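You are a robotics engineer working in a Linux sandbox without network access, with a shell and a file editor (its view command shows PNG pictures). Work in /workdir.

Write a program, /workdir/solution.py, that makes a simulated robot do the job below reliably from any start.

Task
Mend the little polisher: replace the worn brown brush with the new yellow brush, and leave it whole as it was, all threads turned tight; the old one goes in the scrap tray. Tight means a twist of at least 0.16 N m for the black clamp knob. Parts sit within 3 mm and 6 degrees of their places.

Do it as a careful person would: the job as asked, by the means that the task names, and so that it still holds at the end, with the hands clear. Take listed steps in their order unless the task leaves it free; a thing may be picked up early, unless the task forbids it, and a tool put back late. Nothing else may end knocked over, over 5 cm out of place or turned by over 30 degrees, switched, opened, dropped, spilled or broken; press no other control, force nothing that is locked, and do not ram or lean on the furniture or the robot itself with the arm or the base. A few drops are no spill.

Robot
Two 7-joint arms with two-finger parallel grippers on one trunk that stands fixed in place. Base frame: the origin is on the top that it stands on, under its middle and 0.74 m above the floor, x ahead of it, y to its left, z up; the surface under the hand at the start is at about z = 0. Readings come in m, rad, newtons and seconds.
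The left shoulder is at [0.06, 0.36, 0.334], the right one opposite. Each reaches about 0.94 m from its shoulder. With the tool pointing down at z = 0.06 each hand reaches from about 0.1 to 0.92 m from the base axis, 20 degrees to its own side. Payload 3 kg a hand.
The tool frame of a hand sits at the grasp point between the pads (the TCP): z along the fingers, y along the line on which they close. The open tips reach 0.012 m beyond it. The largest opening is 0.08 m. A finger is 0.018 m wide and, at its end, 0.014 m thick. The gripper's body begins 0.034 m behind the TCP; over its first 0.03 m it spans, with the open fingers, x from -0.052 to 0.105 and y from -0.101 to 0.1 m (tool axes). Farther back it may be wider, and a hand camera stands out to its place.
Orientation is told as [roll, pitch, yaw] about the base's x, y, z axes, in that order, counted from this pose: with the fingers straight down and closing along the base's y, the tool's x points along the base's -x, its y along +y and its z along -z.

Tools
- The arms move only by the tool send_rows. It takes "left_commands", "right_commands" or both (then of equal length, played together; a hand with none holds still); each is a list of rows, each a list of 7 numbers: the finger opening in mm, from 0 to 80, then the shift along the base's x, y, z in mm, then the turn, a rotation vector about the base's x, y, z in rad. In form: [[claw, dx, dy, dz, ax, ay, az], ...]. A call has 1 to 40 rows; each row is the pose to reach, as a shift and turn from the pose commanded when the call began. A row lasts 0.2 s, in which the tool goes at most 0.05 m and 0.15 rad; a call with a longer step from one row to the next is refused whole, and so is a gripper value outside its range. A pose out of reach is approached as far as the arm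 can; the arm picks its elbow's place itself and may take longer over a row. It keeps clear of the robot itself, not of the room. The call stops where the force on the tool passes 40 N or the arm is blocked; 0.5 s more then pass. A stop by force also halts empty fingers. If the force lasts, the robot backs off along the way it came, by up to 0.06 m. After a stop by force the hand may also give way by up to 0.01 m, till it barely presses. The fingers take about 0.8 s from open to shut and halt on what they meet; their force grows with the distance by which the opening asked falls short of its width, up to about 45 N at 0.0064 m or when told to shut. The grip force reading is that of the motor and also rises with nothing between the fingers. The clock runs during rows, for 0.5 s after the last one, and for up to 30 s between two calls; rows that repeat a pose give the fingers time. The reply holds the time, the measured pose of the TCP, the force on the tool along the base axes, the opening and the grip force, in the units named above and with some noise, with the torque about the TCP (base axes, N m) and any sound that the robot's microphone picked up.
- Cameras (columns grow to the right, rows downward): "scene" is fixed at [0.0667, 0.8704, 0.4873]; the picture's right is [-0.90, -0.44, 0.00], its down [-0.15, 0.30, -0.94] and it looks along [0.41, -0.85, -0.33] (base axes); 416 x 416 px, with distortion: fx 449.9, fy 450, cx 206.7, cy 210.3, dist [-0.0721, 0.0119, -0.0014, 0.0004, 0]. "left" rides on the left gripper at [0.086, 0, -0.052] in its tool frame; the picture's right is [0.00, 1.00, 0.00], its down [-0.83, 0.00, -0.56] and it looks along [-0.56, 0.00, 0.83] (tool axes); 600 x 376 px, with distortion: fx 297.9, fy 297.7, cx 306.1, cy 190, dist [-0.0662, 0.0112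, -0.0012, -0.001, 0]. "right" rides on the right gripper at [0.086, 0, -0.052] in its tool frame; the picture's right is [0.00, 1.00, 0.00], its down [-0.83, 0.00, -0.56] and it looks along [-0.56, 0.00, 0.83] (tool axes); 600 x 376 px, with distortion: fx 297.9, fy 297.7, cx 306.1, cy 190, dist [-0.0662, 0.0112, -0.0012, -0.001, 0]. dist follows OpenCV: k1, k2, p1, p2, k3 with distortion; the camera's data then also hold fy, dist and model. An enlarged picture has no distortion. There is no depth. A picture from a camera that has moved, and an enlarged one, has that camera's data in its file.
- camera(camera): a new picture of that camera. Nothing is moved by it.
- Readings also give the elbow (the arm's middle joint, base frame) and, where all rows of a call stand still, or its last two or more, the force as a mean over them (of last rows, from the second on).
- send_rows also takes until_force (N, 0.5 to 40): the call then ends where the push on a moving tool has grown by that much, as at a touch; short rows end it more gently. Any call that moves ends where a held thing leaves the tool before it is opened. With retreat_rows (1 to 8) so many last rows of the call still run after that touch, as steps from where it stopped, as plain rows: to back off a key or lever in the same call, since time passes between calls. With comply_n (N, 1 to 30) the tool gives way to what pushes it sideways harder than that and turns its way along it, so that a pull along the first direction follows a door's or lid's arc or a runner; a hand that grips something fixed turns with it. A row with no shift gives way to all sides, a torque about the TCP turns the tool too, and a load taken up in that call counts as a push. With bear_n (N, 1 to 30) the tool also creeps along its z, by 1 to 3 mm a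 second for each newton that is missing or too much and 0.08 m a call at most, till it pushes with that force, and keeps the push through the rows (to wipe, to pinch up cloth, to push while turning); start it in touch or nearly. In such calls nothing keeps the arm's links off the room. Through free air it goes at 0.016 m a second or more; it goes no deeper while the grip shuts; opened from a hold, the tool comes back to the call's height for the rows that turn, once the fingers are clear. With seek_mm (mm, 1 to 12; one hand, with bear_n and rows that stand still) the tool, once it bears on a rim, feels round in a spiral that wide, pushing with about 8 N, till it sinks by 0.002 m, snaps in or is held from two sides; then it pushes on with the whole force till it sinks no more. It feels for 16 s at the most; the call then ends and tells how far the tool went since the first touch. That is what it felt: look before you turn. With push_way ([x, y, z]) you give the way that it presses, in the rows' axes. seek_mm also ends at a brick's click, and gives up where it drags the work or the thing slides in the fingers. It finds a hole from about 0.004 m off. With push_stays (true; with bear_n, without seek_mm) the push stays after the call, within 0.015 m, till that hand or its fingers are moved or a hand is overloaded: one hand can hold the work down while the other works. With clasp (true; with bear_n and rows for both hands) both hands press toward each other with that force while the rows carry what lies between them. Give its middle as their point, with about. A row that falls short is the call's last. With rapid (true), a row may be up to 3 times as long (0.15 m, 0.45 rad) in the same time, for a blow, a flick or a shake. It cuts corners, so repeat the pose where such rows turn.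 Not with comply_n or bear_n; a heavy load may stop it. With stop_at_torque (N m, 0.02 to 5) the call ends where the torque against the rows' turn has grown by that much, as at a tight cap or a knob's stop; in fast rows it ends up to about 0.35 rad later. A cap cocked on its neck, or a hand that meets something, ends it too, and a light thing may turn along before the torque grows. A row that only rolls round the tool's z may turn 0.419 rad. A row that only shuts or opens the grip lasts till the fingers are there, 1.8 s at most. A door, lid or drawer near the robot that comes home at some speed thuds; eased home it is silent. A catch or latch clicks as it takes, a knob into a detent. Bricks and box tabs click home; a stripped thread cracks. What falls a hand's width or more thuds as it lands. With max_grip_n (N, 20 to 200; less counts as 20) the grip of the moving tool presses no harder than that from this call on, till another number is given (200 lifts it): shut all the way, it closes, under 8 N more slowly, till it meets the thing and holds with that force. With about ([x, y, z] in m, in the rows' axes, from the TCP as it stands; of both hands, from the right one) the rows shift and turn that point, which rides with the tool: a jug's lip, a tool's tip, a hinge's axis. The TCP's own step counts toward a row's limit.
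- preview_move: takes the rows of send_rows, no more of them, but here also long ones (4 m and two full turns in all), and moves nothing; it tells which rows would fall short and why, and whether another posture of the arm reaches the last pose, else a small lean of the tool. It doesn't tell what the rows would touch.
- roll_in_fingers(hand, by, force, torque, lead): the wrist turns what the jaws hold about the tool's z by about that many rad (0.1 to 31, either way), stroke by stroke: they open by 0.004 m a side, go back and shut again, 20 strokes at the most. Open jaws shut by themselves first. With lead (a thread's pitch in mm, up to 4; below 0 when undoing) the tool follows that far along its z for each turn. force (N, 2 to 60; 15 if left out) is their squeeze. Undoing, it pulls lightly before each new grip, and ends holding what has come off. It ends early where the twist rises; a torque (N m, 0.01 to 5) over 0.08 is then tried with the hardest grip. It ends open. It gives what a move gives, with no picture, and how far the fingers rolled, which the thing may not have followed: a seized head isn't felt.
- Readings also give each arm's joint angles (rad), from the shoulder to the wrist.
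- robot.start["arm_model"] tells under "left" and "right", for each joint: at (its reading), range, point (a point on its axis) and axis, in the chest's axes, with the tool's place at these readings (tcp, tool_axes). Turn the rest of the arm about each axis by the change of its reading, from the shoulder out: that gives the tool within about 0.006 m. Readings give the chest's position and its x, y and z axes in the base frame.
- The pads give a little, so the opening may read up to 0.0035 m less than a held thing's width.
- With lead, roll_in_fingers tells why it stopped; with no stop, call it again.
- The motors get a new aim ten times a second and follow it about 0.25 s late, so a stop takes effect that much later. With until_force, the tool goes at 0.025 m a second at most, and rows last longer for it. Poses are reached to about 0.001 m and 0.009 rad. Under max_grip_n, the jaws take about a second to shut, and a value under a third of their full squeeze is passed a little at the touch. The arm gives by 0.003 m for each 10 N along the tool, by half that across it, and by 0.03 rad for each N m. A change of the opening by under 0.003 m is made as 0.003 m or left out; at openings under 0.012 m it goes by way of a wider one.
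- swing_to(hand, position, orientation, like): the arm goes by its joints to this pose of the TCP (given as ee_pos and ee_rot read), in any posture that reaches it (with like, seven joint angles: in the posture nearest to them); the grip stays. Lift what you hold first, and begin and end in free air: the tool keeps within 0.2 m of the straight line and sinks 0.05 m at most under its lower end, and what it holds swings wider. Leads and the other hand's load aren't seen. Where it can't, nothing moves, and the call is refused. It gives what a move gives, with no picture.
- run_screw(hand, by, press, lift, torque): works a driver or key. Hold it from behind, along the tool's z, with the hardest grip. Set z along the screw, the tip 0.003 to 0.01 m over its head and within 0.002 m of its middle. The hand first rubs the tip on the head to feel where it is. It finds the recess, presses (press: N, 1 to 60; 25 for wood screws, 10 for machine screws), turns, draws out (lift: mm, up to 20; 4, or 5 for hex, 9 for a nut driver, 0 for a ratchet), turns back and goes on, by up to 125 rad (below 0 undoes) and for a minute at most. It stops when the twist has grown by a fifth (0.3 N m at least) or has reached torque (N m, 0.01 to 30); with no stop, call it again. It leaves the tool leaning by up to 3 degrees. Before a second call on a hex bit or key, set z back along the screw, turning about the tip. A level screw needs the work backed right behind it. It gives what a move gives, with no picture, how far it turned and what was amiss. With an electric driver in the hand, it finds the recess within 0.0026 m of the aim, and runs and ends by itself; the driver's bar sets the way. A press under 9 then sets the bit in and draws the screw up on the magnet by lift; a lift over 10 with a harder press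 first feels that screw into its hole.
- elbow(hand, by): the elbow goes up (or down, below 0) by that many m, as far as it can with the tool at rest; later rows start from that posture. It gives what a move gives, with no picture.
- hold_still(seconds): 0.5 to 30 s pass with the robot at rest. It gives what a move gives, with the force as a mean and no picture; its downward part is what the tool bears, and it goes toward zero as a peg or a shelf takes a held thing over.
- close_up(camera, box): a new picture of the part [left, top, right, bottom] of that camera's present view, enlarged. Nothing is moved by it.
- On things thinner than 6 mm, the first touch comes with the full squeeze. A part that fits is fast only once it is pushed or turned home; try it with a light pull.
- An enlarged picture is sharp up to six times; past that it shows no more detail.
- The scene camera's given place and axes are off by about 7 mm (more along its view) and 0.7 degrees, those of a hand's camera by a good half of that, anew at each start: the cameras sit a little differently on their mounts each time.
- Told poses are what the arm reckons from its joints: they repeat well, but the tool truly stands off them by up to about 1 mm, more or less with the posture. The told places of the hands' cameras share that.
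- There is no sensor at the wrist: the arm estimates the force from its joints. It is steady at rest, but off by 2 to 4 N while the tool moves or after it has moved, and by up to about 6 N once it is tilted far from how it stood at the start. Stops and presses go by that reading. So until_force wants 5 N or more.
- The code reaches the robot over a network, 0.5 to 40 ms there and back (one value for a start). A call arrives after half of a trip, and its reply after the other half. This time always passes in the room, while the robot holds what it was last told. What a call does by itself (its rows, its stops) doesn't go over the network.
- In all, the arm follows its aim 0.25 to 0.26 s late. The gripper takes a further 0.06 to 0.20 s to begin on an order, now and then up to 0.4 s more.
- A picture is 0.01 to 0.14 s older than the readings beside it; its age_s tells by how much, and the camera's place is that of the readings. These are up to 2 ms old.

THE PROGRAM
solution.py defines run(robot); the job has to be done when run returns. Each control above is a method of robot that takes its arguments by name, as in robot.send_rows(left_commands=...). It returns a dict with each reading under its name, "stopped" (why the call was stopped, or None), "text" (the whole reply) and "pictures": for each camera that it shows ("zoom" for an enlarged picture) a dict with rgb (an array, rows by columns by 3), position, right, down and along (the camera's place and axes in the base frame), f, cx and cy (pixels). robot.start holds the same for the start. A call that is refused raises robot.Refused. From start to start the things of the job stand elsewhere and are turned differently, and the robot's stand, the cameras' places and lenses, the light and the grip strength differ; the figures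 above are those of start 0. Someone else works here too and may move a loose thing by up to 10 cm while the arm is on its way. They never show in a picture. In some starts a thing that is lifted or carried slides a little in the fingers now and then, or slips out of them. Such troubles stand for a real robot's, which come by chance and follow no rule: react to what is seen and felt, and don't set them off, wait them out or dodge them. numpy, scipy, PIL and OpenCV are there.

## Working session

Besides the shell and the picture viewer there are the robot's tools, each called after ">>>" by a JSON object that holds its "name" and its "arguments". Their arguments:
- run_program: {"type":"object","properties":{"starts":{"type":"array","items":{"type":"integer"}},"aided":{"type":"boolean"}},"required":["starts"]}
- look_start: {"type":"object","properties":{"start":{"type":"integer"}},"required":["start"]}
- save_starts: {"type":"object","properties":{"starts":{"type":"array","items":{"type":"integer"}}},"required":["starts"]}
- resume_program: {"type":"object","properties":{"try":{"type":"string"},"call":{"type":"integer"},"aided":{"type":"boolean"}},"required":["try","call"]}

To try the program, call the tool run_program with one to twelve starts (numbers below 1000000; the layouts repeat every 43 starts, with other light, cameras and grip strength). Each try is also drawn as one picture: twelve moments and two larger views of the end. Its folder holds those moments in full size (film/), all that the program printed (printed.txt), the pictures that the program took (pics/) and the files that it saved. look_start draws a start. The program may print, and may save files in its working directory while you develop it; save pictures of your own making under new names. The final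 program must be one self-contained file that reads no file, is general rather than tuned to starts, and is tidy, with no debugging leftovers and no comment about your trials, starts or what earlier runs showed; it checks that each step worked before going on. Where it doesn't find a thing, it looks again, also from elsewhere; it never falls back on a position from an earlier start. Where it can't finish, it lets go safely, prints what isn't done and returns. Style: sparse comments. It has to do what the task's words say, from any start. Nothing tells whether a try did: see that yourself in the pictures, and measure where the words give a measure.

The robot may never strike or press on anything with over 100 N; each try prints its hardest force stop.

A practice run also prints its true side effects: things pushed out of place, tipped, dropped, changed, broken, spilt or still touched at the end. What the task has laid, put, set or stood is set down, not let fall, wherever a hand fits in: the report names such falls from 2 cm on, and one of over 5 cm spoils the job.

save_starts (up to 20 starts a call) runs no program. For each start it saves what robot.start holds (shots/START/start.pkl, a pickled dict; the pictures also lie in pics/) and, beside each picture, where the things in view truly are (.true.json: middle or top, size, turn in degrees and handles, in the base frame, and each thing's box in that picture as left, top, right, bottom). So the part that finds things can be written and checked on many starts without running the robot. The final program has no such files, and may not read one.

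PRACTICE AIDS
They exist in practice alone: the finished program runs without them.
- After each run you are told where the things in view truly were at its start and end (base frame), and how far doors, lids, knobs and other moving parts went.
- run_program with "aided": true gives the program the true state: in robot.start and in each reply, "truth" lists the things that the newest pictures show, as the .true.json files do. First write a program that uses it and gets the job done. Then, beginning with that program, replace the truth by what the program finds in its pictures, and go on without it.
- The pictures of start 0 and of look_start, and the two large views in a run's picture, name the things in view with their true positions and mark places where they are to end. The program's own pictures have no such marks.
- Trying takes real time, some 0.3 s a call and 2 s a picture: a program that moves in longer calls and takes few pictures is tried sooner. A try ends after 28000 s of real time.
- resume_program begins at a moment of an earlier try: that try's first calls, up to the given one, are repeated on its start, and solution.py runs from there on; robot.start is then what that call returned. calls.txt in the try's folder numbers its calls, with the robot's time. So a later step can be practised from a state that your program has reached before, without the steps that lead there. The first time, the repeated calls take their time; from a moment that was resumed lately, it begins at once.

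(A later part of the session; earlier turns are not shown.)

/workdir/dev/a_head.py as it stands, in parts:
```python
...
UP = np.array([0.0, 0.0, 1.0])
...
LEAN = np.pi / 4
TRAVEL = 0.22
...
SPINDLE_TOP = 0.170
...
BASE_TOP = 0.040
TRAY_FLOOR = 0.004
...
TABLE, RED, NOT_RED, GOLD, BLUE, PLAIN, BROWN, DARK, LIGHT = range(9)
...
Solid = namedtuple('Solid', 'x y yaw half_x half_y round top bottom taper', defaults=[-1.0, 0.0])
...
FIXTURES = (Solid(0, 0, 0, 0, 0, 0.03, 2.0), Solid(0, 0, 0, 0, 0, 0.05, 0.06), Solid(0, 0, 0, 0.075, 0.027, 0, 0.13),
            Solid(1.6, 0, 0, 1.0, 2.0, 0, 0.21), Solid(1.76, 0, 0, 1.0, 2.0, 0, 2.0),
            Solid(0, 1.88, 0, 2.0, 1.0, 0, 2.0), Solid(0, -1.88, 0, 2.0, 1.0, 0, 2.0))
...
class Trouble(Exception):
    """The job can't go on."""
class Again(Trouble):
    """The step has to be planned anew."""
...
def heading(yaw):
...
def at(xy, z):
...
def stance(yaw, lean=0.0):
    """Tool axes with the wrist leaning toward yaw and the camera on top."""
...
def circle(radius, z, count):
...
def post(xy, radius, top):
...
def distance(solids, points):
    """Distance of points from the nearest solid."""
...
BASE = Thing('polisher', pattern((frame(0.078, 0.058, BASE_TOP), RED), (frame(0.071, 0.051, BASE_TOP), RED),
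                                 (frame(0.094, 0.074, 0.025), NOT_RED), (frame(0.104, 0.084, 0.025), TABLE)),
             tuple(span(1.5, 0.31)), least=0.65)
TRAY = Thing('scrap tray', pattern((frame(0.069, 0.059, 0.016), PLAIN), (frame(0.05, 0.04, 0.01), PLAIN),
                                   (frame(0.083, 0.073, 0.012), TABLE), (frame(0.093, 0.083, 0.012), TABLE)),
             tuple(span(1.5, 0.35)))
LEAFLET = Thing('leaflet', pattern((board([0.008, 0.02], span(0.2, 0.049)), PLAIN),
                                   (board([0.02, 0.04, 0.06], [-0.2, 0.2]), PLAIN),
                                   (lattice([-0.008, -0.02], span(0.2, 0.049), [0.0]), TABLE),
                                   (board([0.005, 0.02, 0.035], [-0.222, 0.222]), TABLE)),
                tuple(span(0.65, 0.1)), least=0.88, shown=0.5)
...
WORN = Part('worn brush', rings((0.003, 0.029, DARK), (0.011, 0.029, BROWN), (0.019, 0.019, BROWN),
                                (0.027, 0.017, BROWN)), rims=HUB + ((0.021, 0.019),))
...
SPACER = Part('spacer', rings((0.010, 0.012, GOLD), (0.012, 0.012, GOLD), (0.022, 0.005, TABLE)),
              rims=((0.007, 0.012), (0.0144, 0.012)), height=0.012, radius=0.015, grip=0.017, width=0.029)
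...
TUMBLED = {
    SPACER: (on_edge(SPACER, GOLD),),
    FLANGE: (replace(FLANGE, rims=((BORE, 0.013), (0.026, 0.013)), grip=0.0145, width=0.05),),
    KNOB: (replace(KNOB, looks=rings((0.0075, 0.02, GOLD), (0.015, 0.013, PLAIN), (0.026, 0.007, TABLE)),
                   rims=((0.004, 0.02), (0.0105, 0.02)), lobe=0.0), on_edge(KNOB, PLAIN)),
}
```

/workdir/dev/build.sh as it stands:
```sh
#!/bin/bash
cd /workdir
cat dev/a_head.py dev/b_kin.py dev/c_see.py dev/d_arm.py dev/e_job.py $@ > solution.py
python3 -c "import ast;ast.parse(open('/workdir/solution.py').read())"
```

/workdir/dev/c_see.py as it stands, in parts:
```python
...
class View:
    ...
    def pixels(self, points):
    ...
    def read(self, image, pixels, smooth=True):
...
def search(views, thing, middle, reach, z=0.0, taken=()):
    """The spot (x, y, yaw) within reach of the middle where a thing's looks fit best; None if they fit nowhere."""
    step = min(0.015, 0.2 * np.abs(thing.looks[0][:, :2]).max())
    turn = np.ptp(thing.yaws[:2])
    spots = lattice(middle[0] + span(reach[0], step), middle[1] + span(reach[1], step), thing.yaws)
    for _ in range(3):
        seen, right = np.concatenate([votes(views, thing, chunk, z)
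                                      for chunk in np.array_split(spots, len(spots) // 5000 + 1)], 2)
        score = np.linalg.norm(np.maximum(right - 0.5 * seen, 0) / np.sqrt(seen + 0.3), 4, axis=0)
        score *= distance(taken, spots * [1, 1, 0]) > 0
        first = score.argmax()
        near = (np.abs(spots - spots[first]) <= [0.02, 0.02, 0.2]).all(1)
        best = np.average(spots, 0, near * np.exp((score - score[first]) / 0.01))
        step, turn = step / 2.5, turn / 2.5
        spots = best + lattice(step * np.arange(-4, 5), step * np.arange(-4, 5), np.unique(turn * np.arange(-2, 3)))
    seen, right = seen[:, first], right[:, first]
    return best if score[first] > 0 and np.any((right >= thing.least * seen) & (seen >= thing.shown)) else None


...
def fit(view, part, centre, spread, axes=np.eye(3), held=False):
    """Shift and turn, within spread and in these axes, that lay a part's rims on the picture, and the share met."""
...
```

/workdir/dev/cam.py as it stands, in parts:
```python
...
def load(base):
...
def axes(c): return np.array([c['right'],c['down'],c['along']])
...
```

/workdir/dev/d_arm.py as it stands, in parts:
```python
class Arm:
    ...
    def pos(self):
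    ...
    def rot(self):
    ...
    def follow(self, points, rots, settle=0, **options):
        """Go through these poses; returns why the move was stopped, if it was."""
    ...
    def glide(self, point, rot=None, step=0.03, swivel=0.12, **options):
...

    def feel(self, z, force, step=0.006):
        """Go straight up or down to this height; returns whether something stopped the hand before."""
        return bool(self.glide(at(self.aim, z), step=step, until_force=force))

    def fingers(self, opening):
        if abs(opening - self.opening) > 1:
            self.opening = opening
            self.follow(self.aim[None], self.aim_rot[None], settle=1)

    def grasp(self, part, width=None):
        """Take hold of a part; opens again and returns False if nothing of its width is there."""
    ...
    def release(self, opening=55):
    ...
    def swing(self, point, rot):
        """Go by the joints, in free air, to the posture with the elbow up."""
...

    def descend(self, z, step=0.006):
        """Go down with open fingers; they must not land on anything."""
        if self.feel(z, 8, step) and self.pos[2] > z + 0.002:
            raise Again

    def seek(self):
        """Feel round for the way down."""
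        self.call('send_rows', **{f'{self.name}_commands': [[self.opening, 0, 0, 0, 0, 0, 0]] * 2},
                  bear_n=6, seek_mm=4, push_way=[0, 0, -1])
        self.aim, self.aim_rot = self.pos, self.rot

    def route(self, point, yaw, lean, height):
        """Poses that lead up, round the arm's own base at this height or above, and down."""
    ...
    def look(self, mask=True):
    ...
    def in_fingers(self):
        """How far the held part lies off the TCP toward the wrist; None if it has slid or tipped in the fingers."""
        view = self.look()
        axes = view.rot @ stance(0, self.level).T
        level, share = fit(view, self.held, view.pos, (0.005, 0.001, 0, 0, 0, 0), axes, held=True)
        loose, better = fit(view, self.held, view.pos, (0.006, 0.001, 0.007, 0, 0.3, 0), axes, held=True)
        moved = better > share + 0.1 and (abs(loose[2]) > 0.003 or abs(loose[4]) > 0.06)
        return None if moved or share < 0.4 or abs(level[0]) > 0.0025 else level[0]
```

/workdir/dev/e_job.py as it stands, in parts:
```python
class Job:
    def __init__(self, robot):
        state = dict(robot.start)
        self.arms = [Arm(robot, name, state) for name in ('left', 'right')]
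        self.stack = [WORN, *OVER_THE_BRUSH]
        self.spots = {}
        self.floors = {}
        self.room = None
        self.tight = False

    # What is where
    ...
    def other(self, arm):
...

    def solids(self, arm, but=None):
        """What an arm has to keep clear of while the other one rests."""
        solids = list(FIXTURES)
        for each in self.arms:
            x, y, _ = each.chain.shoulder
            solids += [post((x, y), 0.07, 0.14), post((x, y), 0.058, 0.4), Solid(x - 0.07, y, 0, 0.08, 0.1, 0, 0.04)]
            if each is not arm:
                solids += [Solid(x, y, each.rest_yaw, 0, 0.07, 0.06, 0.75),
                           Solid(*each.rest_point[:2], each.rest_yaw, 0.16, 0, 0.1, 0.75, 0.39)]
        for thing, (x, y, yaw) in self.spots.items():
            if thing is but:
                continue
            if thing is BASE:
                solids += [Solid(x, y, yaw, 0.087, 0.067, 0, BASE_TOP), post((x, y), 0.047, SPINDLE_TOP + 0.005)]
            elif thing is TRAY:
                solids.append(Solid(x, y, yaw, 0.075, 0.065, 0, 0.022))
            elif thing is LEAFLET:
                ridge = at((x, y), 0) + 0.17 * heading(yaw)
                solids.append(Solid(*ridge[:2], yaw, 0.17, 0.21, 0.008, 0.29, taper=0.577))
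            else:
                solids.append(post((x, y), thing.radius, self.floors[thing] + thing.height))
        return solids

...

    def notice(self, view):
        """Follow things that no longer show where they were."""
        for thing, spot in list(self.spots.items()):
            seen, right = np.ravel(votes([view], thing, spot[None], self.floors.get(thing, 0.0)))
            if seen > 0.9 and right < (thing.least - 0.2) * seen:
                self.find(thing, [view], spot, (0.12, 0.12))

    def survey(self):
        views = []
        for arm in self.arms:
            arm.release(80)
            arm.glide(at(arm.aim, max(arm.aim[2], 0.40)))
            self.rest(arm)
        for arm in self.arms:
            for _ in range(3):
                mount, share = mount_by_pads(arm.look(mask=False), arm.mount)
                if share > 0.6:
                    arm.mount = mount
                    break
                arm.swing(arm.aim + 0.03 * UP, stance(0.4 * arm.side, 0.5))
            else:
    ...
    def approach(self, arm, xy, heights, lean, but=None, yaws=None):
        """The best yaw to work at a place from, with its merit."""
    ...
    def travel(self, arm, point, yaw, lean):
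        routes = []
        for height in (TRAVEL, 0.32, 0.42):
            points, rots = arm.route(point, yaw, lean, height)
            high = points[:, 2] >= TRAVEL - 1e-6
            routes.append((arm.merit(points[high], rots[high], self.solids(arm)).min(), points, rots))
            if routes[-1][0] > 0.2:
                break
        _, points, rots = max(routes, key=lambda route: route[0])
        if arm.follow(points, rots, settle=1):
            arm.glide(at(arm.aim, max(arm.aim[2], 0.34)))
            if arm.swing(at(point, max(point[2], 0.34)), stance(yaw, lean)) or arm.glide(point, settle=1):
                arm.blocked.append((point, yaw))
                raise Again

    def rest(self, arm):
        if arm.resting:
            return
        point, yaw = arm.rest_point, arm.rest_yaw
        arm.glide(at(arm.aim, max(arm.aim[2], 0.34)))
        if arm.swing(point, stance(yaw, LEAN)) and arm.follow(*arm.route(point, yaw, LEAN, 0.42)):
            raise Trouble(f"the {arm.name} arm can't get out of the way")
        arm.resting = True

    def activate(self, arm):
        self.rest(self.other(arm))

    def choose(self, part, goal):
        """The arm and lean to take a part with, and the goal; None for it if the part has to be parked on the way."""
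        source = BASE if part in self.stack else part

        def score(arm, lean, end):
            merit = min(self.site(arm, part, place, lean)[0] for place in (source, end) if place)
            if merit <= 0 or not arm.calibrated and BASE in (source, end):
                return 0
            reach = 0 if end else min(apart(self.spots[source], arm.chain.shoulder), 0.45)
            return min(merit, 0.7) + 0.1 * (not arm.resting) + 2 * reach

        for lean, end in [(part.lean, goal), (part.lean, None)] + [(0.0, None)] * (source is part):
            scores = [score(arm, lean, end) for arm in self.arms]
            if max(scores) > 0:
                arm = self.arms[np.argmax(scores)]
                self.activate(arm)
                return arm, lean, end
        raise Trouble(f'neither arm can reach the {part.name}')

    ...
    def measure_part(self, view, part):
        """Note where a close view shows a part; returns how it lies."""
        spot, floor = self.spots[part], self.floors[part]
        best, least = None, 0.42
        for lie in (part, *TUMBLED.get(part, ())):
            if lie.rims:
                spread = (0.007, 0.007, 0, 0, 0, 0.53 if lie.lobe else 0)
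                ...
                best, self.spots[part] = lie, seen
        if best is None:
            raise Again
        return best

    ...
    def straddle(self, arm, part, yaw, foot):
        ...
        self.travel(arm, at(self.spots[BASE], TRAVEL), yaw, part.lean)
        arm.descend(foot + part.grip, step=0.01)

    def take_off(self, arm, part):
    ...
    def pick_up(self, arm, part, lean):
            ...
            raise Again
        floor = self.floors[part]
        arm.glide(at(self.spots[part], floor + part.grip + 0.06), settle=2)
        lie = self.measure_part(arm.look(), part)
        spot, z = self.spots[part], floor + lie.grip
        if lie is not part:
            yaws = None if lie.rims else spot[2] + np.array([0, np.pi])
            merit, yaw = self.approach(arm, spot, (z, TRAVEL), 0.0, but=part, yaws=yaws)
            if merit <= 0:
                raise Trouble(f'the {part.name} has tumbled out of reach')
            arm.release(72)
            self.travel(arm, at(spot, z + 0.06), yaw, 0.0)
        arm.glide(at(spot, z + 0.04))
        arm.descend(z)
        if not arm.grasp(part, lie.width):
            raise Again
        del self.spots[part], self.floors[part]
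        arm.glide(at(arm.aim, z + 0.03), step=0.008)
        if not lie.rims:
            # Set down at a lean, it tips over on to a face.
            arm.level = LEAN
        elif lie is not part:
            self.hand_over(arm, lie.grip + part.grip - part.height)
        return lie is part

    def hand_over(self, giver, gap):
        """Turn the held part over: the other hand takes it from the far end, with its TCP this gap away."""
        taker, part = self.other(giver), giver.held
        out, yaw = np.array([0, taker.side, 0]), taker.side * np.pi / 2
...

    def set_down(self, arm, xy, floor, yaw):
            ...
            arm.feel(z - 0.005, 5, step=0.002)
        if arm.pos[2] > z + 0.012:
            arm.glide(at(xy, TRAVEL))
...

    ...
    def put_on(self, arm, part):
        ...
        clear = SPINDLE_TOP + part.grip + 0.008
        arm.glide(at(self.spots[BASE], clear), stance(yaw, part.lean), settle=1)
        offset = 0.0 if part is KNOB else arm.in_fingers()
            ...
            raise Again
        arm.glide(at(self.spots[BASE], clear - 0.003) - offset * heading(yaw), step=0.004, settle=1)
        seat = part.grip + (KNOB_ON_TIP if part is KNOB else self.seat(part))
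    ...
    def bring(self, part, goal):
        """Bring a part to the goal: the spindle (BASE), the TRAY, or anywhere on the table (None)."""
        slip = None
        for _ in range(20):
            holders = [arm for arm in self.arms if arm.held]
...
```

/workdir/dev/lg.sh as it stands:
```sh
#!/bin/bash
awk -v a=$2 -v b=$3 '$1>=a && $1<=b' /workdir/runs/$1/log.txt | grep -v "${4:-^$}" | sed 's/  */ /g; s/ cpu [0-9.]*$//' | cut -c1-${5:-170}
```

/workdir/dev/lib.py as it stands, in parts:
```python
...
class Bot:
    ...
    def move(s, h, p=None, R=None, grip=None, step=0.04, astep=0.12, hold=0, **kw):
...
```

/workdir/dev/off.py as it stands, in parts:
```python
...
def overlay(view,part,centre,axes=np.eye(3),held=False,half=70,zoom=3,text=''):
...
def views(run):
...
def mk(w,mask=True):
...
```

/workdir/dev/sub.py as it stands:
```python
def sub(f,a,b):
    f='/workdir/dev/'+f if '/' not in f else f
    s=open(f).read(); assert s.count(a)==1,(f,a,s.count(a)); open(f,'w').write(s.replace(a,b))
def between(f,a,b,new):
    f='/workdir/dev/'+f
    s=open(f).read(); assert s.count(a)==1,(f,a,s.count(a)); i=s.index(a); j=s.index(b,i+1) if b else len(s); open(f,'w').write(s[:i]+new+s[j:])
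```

```bash
cd /workdir && python3 dev/ev.py 020 200 | grep -v "recover(\|hunt(\|pick_up raised\|put_on raised" | cut -c1-120 | head -90
```

```text
== 020_start6
337.2 #0   bring(yellow brush,polisher)
 343.4 #3 find(yellow brush,(view1),[ 0.226,-0.398, 0. ],(0.1300,0.1300)) -> False spot=[ 0.226,-0.398, 0. ] err_mm=[ 30
 382.7 #20 [fell short left at [ 0.2314,-0.3944, 0.3204] yaw 0.44 wanted [ 0.2244,-0.3984, 0.22 ] rot 0.00 q [0.712,0.89
 383.4 #22 [swing_to left pos=[ 0.2319,-0.3943, 0.335 ] F=[-0.5,-0.2,-2.5] w=0.0553 stop=refused: it found no way there;
 404.1 #35 [sound thud]
 404.1 #35 DROP yellow brush from [ 0.2887,-0.3558, 0.22 ]
 408.2 #39 LANDED yellow brush [0.284, -0.358, 0.015] tilt 0
442.1 #58  bring(spacer,polisher)
 450.5 #63 [off aim [-0.2146,-0.7359,-0.7 ] 0.008]
 461.3 #70 [sound thud]
 461.3 #70 DROP spacer from [0.3616,0.1326,0.22 ]
 472.9 #75 [off aim [-0.3, 1.1,-1.2] 0.006]
 472.9 #75 LANDED spacer [0.364, 0.137, 0.006] tilt 0
 485.8 #81 [off aim [-0.0659, 0.6795,-0.8 ] 0.010]
 491.7 #86 [off aim [-0.3715, 0.6856,-0.8 ] 0.009]
 496.6 #88 [sound thud]
 496.6 #88 DROP spacer from [0.2932,0.0161,0.22 ]
 504.7 #93 LANDED spacer [0.32, 0.036, 0.006] tilt 180
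 532.8 #106 [sound thud]
 532.8 #106 DROP spacer from [0.45 ,0.2 ,0.1793]
 532.8 #106 !! park raised Slip <<run_path>.Arm object at 0x7fe1258a1010> line 1469
 546.3 #111 LANDED spacer [0.479, 0.212, 0.006] tilt 180
 556.4 #120 [off aim [-0.3454, 1.0908,-0.5 ] 0.007]
 566.5 #125 in_fingers(left) -> None cpu 0.2
 581.2 #133 [off aim [0.3,1. ,0. ] 0.007]
610.6 #152 bring(black brush,polisher)
 625.9 #163 DROP black brush from [0.2994,0.3236,0.0638]
 634.7 #167 LANDED black brush [0.299, 0.325, 0.015] tilt 0
 647.2 #178 DROP black brush from [0.2992,0.3244,0.1419]
 651.7 #182 LANDED black brush [0.301, 0.323, 0.015] tilt 0
 669.6 #196 [off aim [-0.1845,-0.8338,-0.6 ] 0.008]
680.7 #201 bring(buffing wheel,polisher)
 699.9 #209 [off aim [-0.4121,-0.2288,-1.2 ] 0.003]
 705.4 #214 [off aim [-0.4882,-0.6394,-0.7 ] 0.003]
 709.1 #216 [sound thud]
 709.1 #216 DROP buffing wheel from [0.1995,0.0565,0.22 ]
 717.0 #221 LANDED buffing wheel [0.186, 0.053, 0.032] tilt 25
 721.2 #223 [off aim [-0.7025, 1.0755,-0.2 ] 0.007]
 723.2 #225 [off aim [-0.4409, 1.099 ,-0.5 ] 0.007]
 725.6 #227 [off aim [-1.2409, 0.999 , 0.5 ] 0.004]
 726.4 #228 [fell short right at [0.1854,0.0551,0.2077] yaw 1.57 wanted [0.1864,0.0541,0.0938] rot 0.00 q [-0.831,-0.545
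 727.2 #230 [fell short right at [0.1855,0.0551,0.2076] yaw 1.57 wanted [0.1812,0.0501,0.0738] rot 0.00 q [-0.829,-0.543
 727.9 #231 [fell short right at [0.1855,0.0551,0.2076] yaw 1.57 wanted [0.1855,0.0551,0.0338] rot 0.00 q [-0.829,-0.543
 730.0 #234 [fell short right at [0.1817,0.0503,0.2032] yaw 1.58 wanted [0.1859,0.0541,0.0938] rot 0.01 q [-0.813,-0.543
 730.8 #236 [fell short right at [0.1817,0.0503,0.2034] yaw 1.58 wanted [0.1805,0.0506,0.0738] rot 0.00 q [-0.813,-0.543
 731.5 #237 [fell short right at [0.1818,0.0503,0.2022] yaw 1.58 wanted [0.1817,0.0503,0.0338] rot 0.00 q [-0.813,-0.545
 732.9 #239 [off aim [ 0.6502, 0.7897,-0.2 ] 0.008]
 733.6 #240 [fell short right at [0.1814,0.0521,0.2024] yaw 1.59 wanted [0.1866,0.0554,0.0938] rot 0.01 q [-0.827,-0.534
 736.1 #244 [fell short right at [0.1866,0.0547,0.2031] yaw 1.58 wanted [0.1864,0.0544,0.0938] rot 0.01 q [-0.749,-0.648
 736.9 #246 [fell short right at [0.1866,0.0547,0.203 ] yaw 1.58 wanted [0.1814,0.0498,0.0738] rot 0.00 q [-0.747,-0.648
 737.6 #247 [fell short right at [0.1866,0.0547,0.203 ] yaw 1.58 wanted [0.1866,0.0547,0.0338] rot 0.00 q [-0.749,-0.648
 739.9 #250 [fell short right at [0.1825,0.0501,0.2009] yaw 1.58 wanted [0.1866,0.0543,0.0938] rot 0.01 q [-0.733,-0.644
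 740.7 #252 [fell short right at [0.1821,0.0501,0.2008] yaw 1.58 wanted [0.1809,0.0498,0.0738] rot 0.00 q [-0.731,-0.642
 741.4 #253 [fell short right at [0.1822,0.0502,0.2008] yaw 1.58 wanted [0.1821,0.0501,0.0338] rot 0.00 q [-0.731,-0.642
 743.5 #256 [fell short right at [0.1818,0.0503,0.2024] yaw 1.58 wanted [0.1867,0.0544,0.0938] rot 0.01 q [-0.73 ,-0.641
 746.3 #260 [fell short right at [0.1871,0.0546,0.2032] yaw 1.58 wanted [0.1864,0.0542,0.0938] rot 0.01 q [-1.038,-0.428
 747.1 #262 [fell short right at [0.1868,0.0544,0.203 ] yaw 1.58 wanted [0.1811,0.0506,0.0738] rot 0.00 q [-1.037,-0.424
 747.8 #263 [fell short right at [0.1868,0.0544,0.2031] yaw 1.58 wanted [0.1868,0.0544,0.0338] rot 0.00 q [-1.037,-0.424
 750.2 #266 [fell short right at [0.1814,0.0516,0.2057] yaw 1.58 wanted [0.1864,0.0544,0.0938] rot 0.00 q [-0.881,-0.478
 751.0 #268 [fell short right at [0.1818,0.0516,0.2056] yaw 1.59 wanted [0.181 ,0.0504,0.0738] rot 0.00 q [-0.881,-0.478
 751.7 #269 [fell short right at [0.1818,0.0516,0.2056] yaw 1.59 wanted [0.1818,0.0516,0.0338] rot 0.00 q [-0.881,-0.478
 753.8 #272 [fell short right at [0.182,0.05 ,0.204] yaw 1.58 wanted [0.186 ,0.0548,0.0938] rot 0.01 q [-0.878,-0.489, 2
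 756.0 #276 [fell short right at [0.1859,0.0556,0.2053] yaw 1.58 wanted [0.186 ,0.0547,0.0938] rot 0.00 q [-0.902,-0.494
 758.4 #280 [fell short right at [0.1856,0.0544,0.2053] yaw 1.58 wanted [0.1862,0.0543,0.0938] rot 0.01 q [-0.894,-0.494
 760.6 #284 [fell short right at [0.187 ,0.0545,0.2027] yaw 1.57 wanted [0.1858,0.0551,0.0938] rot 0.01 q [-0.899,-0.508
 762.8 #288 [fell short right at [0.1854,0.0545,0.2084] yaw 1.58 wanted [0.1855,0.055 ,0.0938] rot 0.00 q [-0.897,-0.492
 765.0 #292 [fell short right at [0.1854,0.0555,0.207 ] yaw 1.58 wanted [0.1859,0.0549,0.0938] rot 0.00 q [-0.894,-0.497
 767.2 #296 [fell short right at [0.186 ,0.0547,0.2028] yaw 1.58 wanted [0.1859,0.0548,0.0938] rot 0.00 q [-0.892,-0.508
 769.4 #300 [fell short right at [0.186 ,0.0546,0.2036] yaw 1.58 wanted [0.1859,0.0547,0.0938] rot 0.01 q [-0.904,-0.497
 772.5 #304 [fell short right at [0.1858,0.0546,0.2066] yaw 1.58 wanted [0.186 ,0.0545,0.0938] rot 0.01 q [-1.323,-0.335
 773.2 #306 [fell short right at [0.1858,0.0545,0.2062] yaw 1.58 wanted [0.1811,0.0504,0.0738] rot 0.00 q [-1.323,-0.335
 774.0 #307 [fell short right at [0.1857,0.0546,0.205 ] yaw 1.58 wanted [0.1858,0.0545,0.0338] rot 0.00 q [-1.323,-0.339
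 774.0 #307 !! bring raised Trouble the buffing wheel can't be brought to its place line 1229
780.1 #309 bring(flange,polisher)
 800.2 #321 [sound thud]
 800.2 #321 DROP flange from [ 0.3444,-0.0259, 0.22 ]
 813.4 #327 LANDED flange [0.334, -0.041, 0.007] tilt 0
 828.1 #337 [sound thud]
 828.1 #337 DROP flange from [ 0.3403,-0.0339, 0.22 ]
 828.1 #337 !! park raised Slip <<run_path>.Arm object at 0x7fe1258a1010> line 1469
 833.1 #341 LANDED flange [0.34, -0.033, 0.007] tilt 0
 857.9 #354 [sound thud]
 857.9 #354 DROP flange from [ 0.3403,-0.0332, 0.22 ]
 873.5 #360 LANDED flange [0.346, -0.022, 0.007] tilt 0
 894.0 #371 [off aim [-0.258 , 0.8489,-0.5 ] 0.005]
909.2 #380 bring(knob,polisher)
 920.9 #389 [off aim [ 0.202 , 0.6665,-1. ] 0.006]
 925.5 #391 [sound thud]
 925.5 #391 DROP knob from [ 0.2552,-0.085 , 0.22 ]
```

```bash
cd /workdir && dev/lg.sh 020_start6 560 567 "off aim" | tail -7; dev/lg.sh 020_start6 822 829 "off aim"| head -12; dev/lg.sh 020_start6 717 727 "off aim" 230; dev/lg.sh 020_start6 925 950 "off aim"|tail -12
```

```text
 566.5 #125 fit(view30,spacer,[ 0.2242,-0.0982, 0.1951],(0.0060,0.0010,0.0070,0,0.3000,0),arr(3, 3)) -> ([-0.0007, 0. , 0.0038, 0. ,-0.0192, 0. ],0.7818)
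 566.5 #125 in_fingers(left) -> None
 566.5 #125 !! put_on raised Again line 1139
 566.5 #125 park(left)
 566.5 #125 parking(left,spacer) -> ([0.4,0.2,0. ],-0.9000)
 566.5 #125 set_down(left,[0.4,0.2,0. ],0.0000,-0.9000)
 566.5 #125 travel(left,[0.4 ,0.2 ,0.057],-0.9000,0.7854)
 822.4 #334 grasp(left,flange,0.0250) -> True
 823.7 #335 pick_up -> True
 823.7 #335 park(left)
 823.7 #335 parking(left,flange) -> ([0.425,0.125,0. ],-0.6000)
 823.7 #335 set_down(left,[0.425,0.125,0. ],0.0000,-0.6000)
 823.7 #335 travel(left,[0.425 ,0.125 ,0.0588],-0.6000,0.0000)
 828.1 #337 [sound thud]
 828.1 #337 DROP flange from [ 0.3403,-0.0339, 0.22 ]
 828.1 #337 !! travel raised Slip <<run_path>.Arm object at 0x7fe1258a1010> line 1469
 828.1 #337 !! set_down raised Slip <<run_path>.Arm object at 0x7fe1258a1010> line 1469
 828.1 #337 !! park raised Slip <<run_path>.Arm object at 0x7fe1258a1010> line 1469
 828.1 #337 recover(flange,left,[ 0.3474,-0.0264, 0.2197])
 717.0 #221 find(buffing wheel,(view53),[0.3611,0.0129,0.38 ],(0.3500,0.3500)) -> True spot=[0.178 ,0.0563,0. ] err_mm=[-8. 3.3]
 717.0 #221 hunt -> True
 717.0 #221 LANDED buffing wheel [0.186, 0.053, 0.032] tilt 25
 717.0 #221 choose(buffing wheel,polisher) -> (right,0.7854,polisher)
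 717.0 #221 pick_up(right,buffing wheel,0.7854)
 717.0 #221 travel(right,[0.178 ,0.0563,0.22 ],1.4447,0.7854)
 721.2 #223 find(buffing wheel,(view54),[0.178 ,0.0563,0. ],(0.1300,0.1300)) -> True spot=[0.1864,0.0543,0. ] err_mm=[0.4 1.3]
 723.2 #225 fit(view55,buffing wheel,[0.1864,0.0543,0.0338],(0.0070,0.0070,0,0,0,0)) -> ([-0.0043,-0.004 , 0. , 0. , 0. , 0. ],0.2739)
 723.2 #225 !! measure_part raised Again line 1003
 723.2 #225 !! pick_up raised Again line 1003
 723.2 #225 choose(buffing wheel,polisher) -> (right,0.7854,polisher)
 723.2 #225 pick_up(right,buffing wheel,0.7854)
 723.2 #225 travel(right,[0.1864,0.0543,0.22 ],1.5747,0.7854)
 725.6 #227 find(buffing wheel,(view56),[0.1864,0.0543,0. ],(0.1300,0.1300)) -> True spot=[0.1864,0.0541,0. ] err_mm=[0.4 1.1]
 726.4 #228 [fell short right at [0.1854,0.0551,0.2077] yaw 1.57 wanted [0.1864,0.0541,0.0938] rot 0.00 q [-0.831,-0.545, 2.094, 2.007, 0.166, 1.609,-0.483]]
 726.4 #229 fit(view57,buffing wheel,[0.1864,0.0541,0.0338],(0.0070,0.0070,0,0,0,0)) -> ([-0.0052,-0.004 , 0. , 0. , 0. , 0. ],0.4333)
 726.4 #229 measure_part(view57,buffing wheel) -> buffing wheel spot=[0.1812,0.0501,0. ] err_mm=[-4.8 -2.9]
 927.4 #393 straddle(left,knob,-1.2262,0.1660)
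 927.4 #393 travel(left,[ 0.2246,-0.0986, 0.22 ],-1.2262,0.0000)
 933.2 #397 grasp(left,knob) -> False
 935.6 #399 hunt(left,knob,[ 0.2288,-0.0965, 0.2202])
 935.6 #399 travel(left,[ 0.3288,-0.0965, 0.38 ],-3.2885,0.6000)
 942.6 #402 find(knob,(view109),[ 0.3288,-0.0965, 0.38 ],(0.3500,0.3500)) -> True spot=[0.3051,0.0759,0. ] err_mm=[-28.9 203.9]
 942.6 #402 hunt -> True
 942.6 #402 LANDED knob [0.334, -0.128, 0.02] tilt 90
 942.6 #402 !! choose raised Trouble neither arm can reach the knob line 910
 942.6 #402 !! bring raised Trouble neither arm can reach the knob line 910
 942.6 #402 withdraw()
 947.2 #404 withdraw()
```

View /workdir/runs/020_start6/film.png

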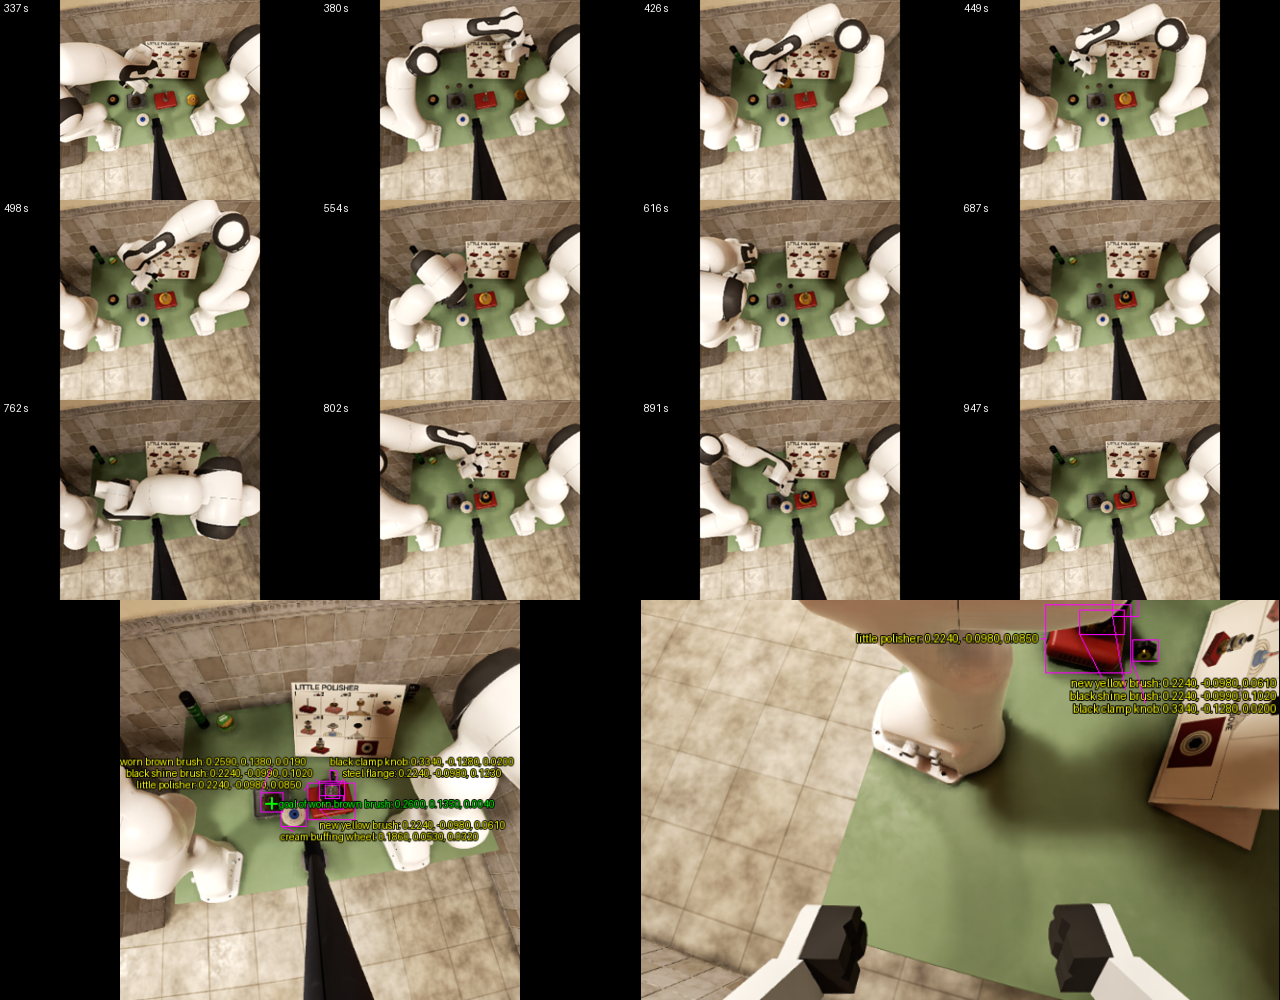

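```bash
cd /workdir && cat > /tmp/v.py <<'E'
exec(open('/workdir/dev/off.py').read())
V=views('020_start6'); ims=[]
w=V[30]; v=mk(w); axes=v.rot@stance(0,LEAN).T
print(w['truth']['brass spacer'],w['pos'])
for sp in ((0.005,0.001,0,0,0,0),(0.006,0.001,0.007,0,0.3,0)):
    p,s=fit(v,SPACER,v.pos,sp,axes,True); print(p*1000,s)
    ims.append(overlay(v,SPACER,v.pos+axes@p[:3],axes@Rot.from_rotvec(p[3:]).as_matrix(),True,half=94,zoom=2))
w=V[109]; v=mk(w)
im=w['picture']['rgb'][:,:,::-1].copy()
t=(v.colours>>TABLE&1)>0; im2=im.copy(); im2[t]=im2[t]//2+np.array([100,0,0],np.uint8)
for q in ((0.3051,0.0759,0.01),(0.334,-0.128,0.02)): cv2.circle(im2,tuple(v.pixels(np.array(q)).astype(int)),22,(0,0,255),1)
cv2.imwrite('/tmp/m.png',np.hstack(ims+[im2]))
E
python3 /tmp/v.py
```

```text
{'name': 'brass spacer', 'centre': [0.224, -0.098, 0.184], 'size': [0.03, 0.03, 0.012], 'yaw': 154.0, 'tilt': 180, 'foot_top_z': [0.178, 0.19]} [ 0.22 -0.1   0.2 ]
[ 0.58 -0.02  0.    0.    0.    0.  ] 0.6756756756756757
[ -0.71   0.01   3.76   0.   -19.19   0.  ] 0.7818181818181819
```

View /tmp/m.png

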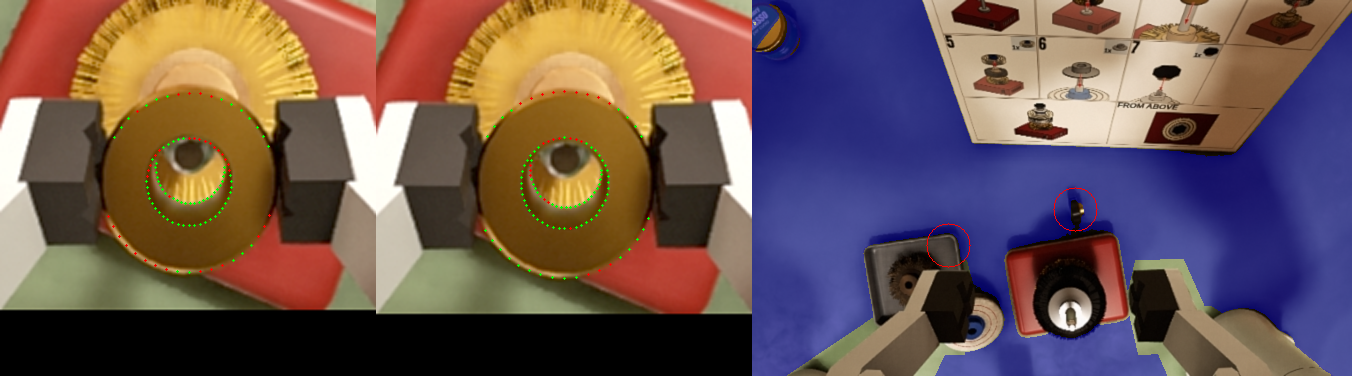

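```bash
cd /workdir && cat > /tmp/ed.py <<'E'
exec(open('/workdir/dev/sub.py').read())
f='d_arm.py'
sub(f,"better > share + 0.1 and","better > share + 0.15 and")
between(f,'    def feel(self','    def fingers','''    def move(self, point, rot=None, **options):
        """Glide to a pose that has to be reached."""
        if self.glide(point, rot, **options):
            self.baulk(point, self.yaw)

    def feel(self, z, force, step=0.006):
        """Go straight up or down to this height; returns whether a touch stopped the hand before."""
        stopped = self.glide(at(self.aim, z), step=step, until_force=force)
        if stopped == 'fell short':
            self.baulk(self.aim, self.yaw)
        return bool(stopped)

    def descend(self, z, step=0.006):
        """Go down with open fingers; returns False, with the hand eased off, if they land on something."""
        if self.feel(z, 8, step) and self.pos[2] > z + 0.002:
            self.glide(self.pos + 0.002 * UP)
            return False
        return True

    def baulk(self, point, yaw):
        """Give up a way to a place and start over from the resting posture."""
        self.blocked.append((point, yaw))
        self.rest()
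        raise Again("the way is blocked")

    def rest(self):
        if self.resting:
            return
        point, yaw = self.rest_point, self.rest_yaw
        self.glide(at(self.aim, max(self.aim[2], 0.34)))
        if self.swing(point, stance(yaw, LEAN)) and self.follow(*self.route(point, yaw, LEAN, 0.42)):
            raise Trouble(f"the {self.name} arm can't get out of the way")
        self.resting = True

''')
between(f,'''    def descend(self, z, step=0.006):
        """Go down with open fingers; they must''','    def seek','')
sub('c_see.py',"score *= distance(taken, spots * [1, 1, 0]) > 0","score *= distance(taken, spots * [1, 1, 0]) > 0.005")
f='e_job.py'
between(f,'    def solids(self','    def notice','''    def body(self, thing):
        """The solids that make up a thing where it stands."""
        x, y, yaw = self.spots[thing]
        if thing is BASE:
            return [Solid(x, y, yaw, 0.087, 0.067, 0, BASE_TOP), post((x, y), 0.047, SPINDLE_TOP + 0.005)]
        if thing is TRAY:
            return [Solid(x, y, yaw, 0.075, 0.065, 0, 0.022)]
        if thing is LEAFLET:
            ridge = at((x, y), 0) + 0.17 * heading(yaw)
            return [Solid(*ridge[:2], yaw, 0.17, 0.21, 0.008, 0.29, taper=0.577)]
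        return [post((x, y), thing.radius, self.floors[thing] + thing.height)]

    def bodies(self, *but):
        return [solid for thing in self.spots if thing not in but for solid in self.body(thing)]

    def solids(self, arm, but=None):
        """What an arm has to keep clear of while the other one rests."""
        solids = [*FIXTURES, *self.bodies(but)]
        for each in self.arms:
            x, y, _ = each.chain.shoulder
            solids += [post((x, y), 0.07, 0.14), post((x, y), 0.058, 0.4), Solid(x - 0.07, y, 0, 0.08, 0.1, 0, 0.04)]
            if each is not arm:
                solids += [Solid(x, y, each.rest_yaw, 0, 0.07, 0.06, 0.75),
                           Solid(*each.rest_point[:2], each.rest_yaw, 0.16, 0, 0.1, 0.75, 0.39)]
        return solids

    def find(self, thing, views, middle, reach, fallen=False):
        """Note where the views show a thing near the middle; returns whether they do."""
        taken = self.bodies(thing, TRAY if thing is WORN else None) + self.decoys if isinstance(thing, Part) else []
        for lie in (thing, *TUMBLED.get(thing, ()) * fallen):
            spot = search(views, lie, middle, reach, self.floors.get(thing, 0.0), taken)
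            if spot is not None:
                self.spots[thing] = spot
                if isinstance(thing, Part):
                    in_tray = distance(self.body(TRAY), at(spot, -0.5)) < -0.03
                    self.floors[thing] = TRAY_FLOOR if in_tray else 0.0
                return True
        return False

''')
sub(f,"        self.room = None\n","        self.room = None\n        self.decoys = []\n")
between(f,'''    def rest(self, arm):''','    def choose','''    def activate(self, arm):
        self.other(arm).rest()

''')
sub(f,'''                arm.blocked.append((point, yaw))
                raise Again
''','''                arm.baulk(point, yaw)
''')
s=open('/workdir/dev/e_job.py').read().replace('self.rest(arm)','arm.rest()'); open('/workdir/dev/e_job.py','w').write(s)
sub(f,'''        if best is None:
            raise Again
        return best''','''        return best''')
sub(f,'returns how it lies."""','returns how it lies, None if that is unclear."""')
sub(f,'''        arm.descend(foot + part.grip, step=0.01)
''','''        if not arm.descend(foot + part.grip, step=0.01):
            raise Again
''')
between(f,'''        floor = self.floors[part]
        arm.glide(at(self.spots[part], floor + part.grip + 0.06)''','    def hand_over','''        floor = self.floors[part]
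        arm.move(at(self.spots[part], floor + part.grip + 0.06), settle=2)
        seen = self.measure_part(arm.look(), part)
        lie, spot = seen or part, self.spots[part]
        z = floor + lie.grip
        if lie is not part:
            yaws = None if lie.rims else spot[2] + np.array([0, np.pi])
            merit, yaw = self.approach(arm, spot, (z, TRAVEL), 0.0, but=part, yaws=yaws)
            if merit <= 0:
                raise Trouble(f'the {part.name} has tumbled out of reach')
            arm.release(72)
            self.travel(arm, at(spot, z + 0.06), yaw, 0.0)
        arm.move(at(spot, z + 0.04))
        level = arm.descend(z)
        if not arm.grasp(part, lie.width):
            self.decoys += [] if seen else [post(spot, 0.01, 1)]
            raise Again
        del self.spots[part], self.floors[part]
        arm.move(arm.aim + 0.03 * UP, step=0.008)
        if not lie.rims:
            # Set down at a lean, it tips over on to a face.
            arm.level = LEAN
        elif lie is not part:
            self.hand_over(arm, lie.grip + part.grip - part.height)
        return seen is part and level

''')
sub(f,"if arm.pos[2] > z + 0.012:","if arm.pos[2] > z + 0.018:")
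sub(f,"        arm.glide(at(self.spots[BASE], clear), stance(yaw, part.lean), settle=1)","        arm.move(at(self.spots[BASE], clear), stance(yaw, part.lean), settle=1)")
sub(f,"        arm.glide(at(self.spots[BASE], clear - 0.003)","        arm.move(at(self.spots[BASE], clear - 0.003)")
sub(f,'''        slip = None
        for _ in range(20):''','''        slip, self.decoys = None, []
        for arm in self.arms:
            arm.blocked.clear()
        for _ in range(20):''')
E
python3 /tmp/ed.py; dev/build.sh dev/debug.py; grep -n "self.rest(" dev/e_job.py dev/x*.py dev/drop.py| head -3; awk 'length>120{print FILENAME": "FNR": "length}' dev/[a-e]_*.py
```

```text
(no output)
```

```bash
cd /workdir && python3 - <<'E'
exec(open('/workdir/dev/sub.py').read())
sub('e_job.py',"in_tray = distance(self.body(TRAY), at(spot, -0.5)) < -0.03","in_tray = thing is WORN and distance([self.body(TRAY)[0]._replace(top=1)], at(spot, 0)) < -0.03")
import pickle
V=pickle.load(open('runs/020_start6/views.pkl','rb'))
for k,t in V[-1]['truth'].items(): print(k,t.get('size'))
E
dev/build.sh dev/debug.py
```

```text
little polisher [0.17, 0.13, 0.17]
new yellow brush [0.094, 0.089, 0.029]
brass spacer [0.03, 0.03, 0.012]
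black shine brush [0.094, 0.089, 0.029]
cream buffing wheel [0.094, 0.089, 0.029]
steel flange [0.052, 0.052, 0.013]
black clamp knob [0.039, 0.039, 0.02]
worn brown brush [0.094, 0.089, 0.029]
scrap tray [0.15, 0.13, 0.022]
polisher leaflet [0.42, 0.193, 0.265]
leather grease tin [0.08, 0.078, 0.036]
waterproofing spray can [0.052, 0.051, 0.19]
```

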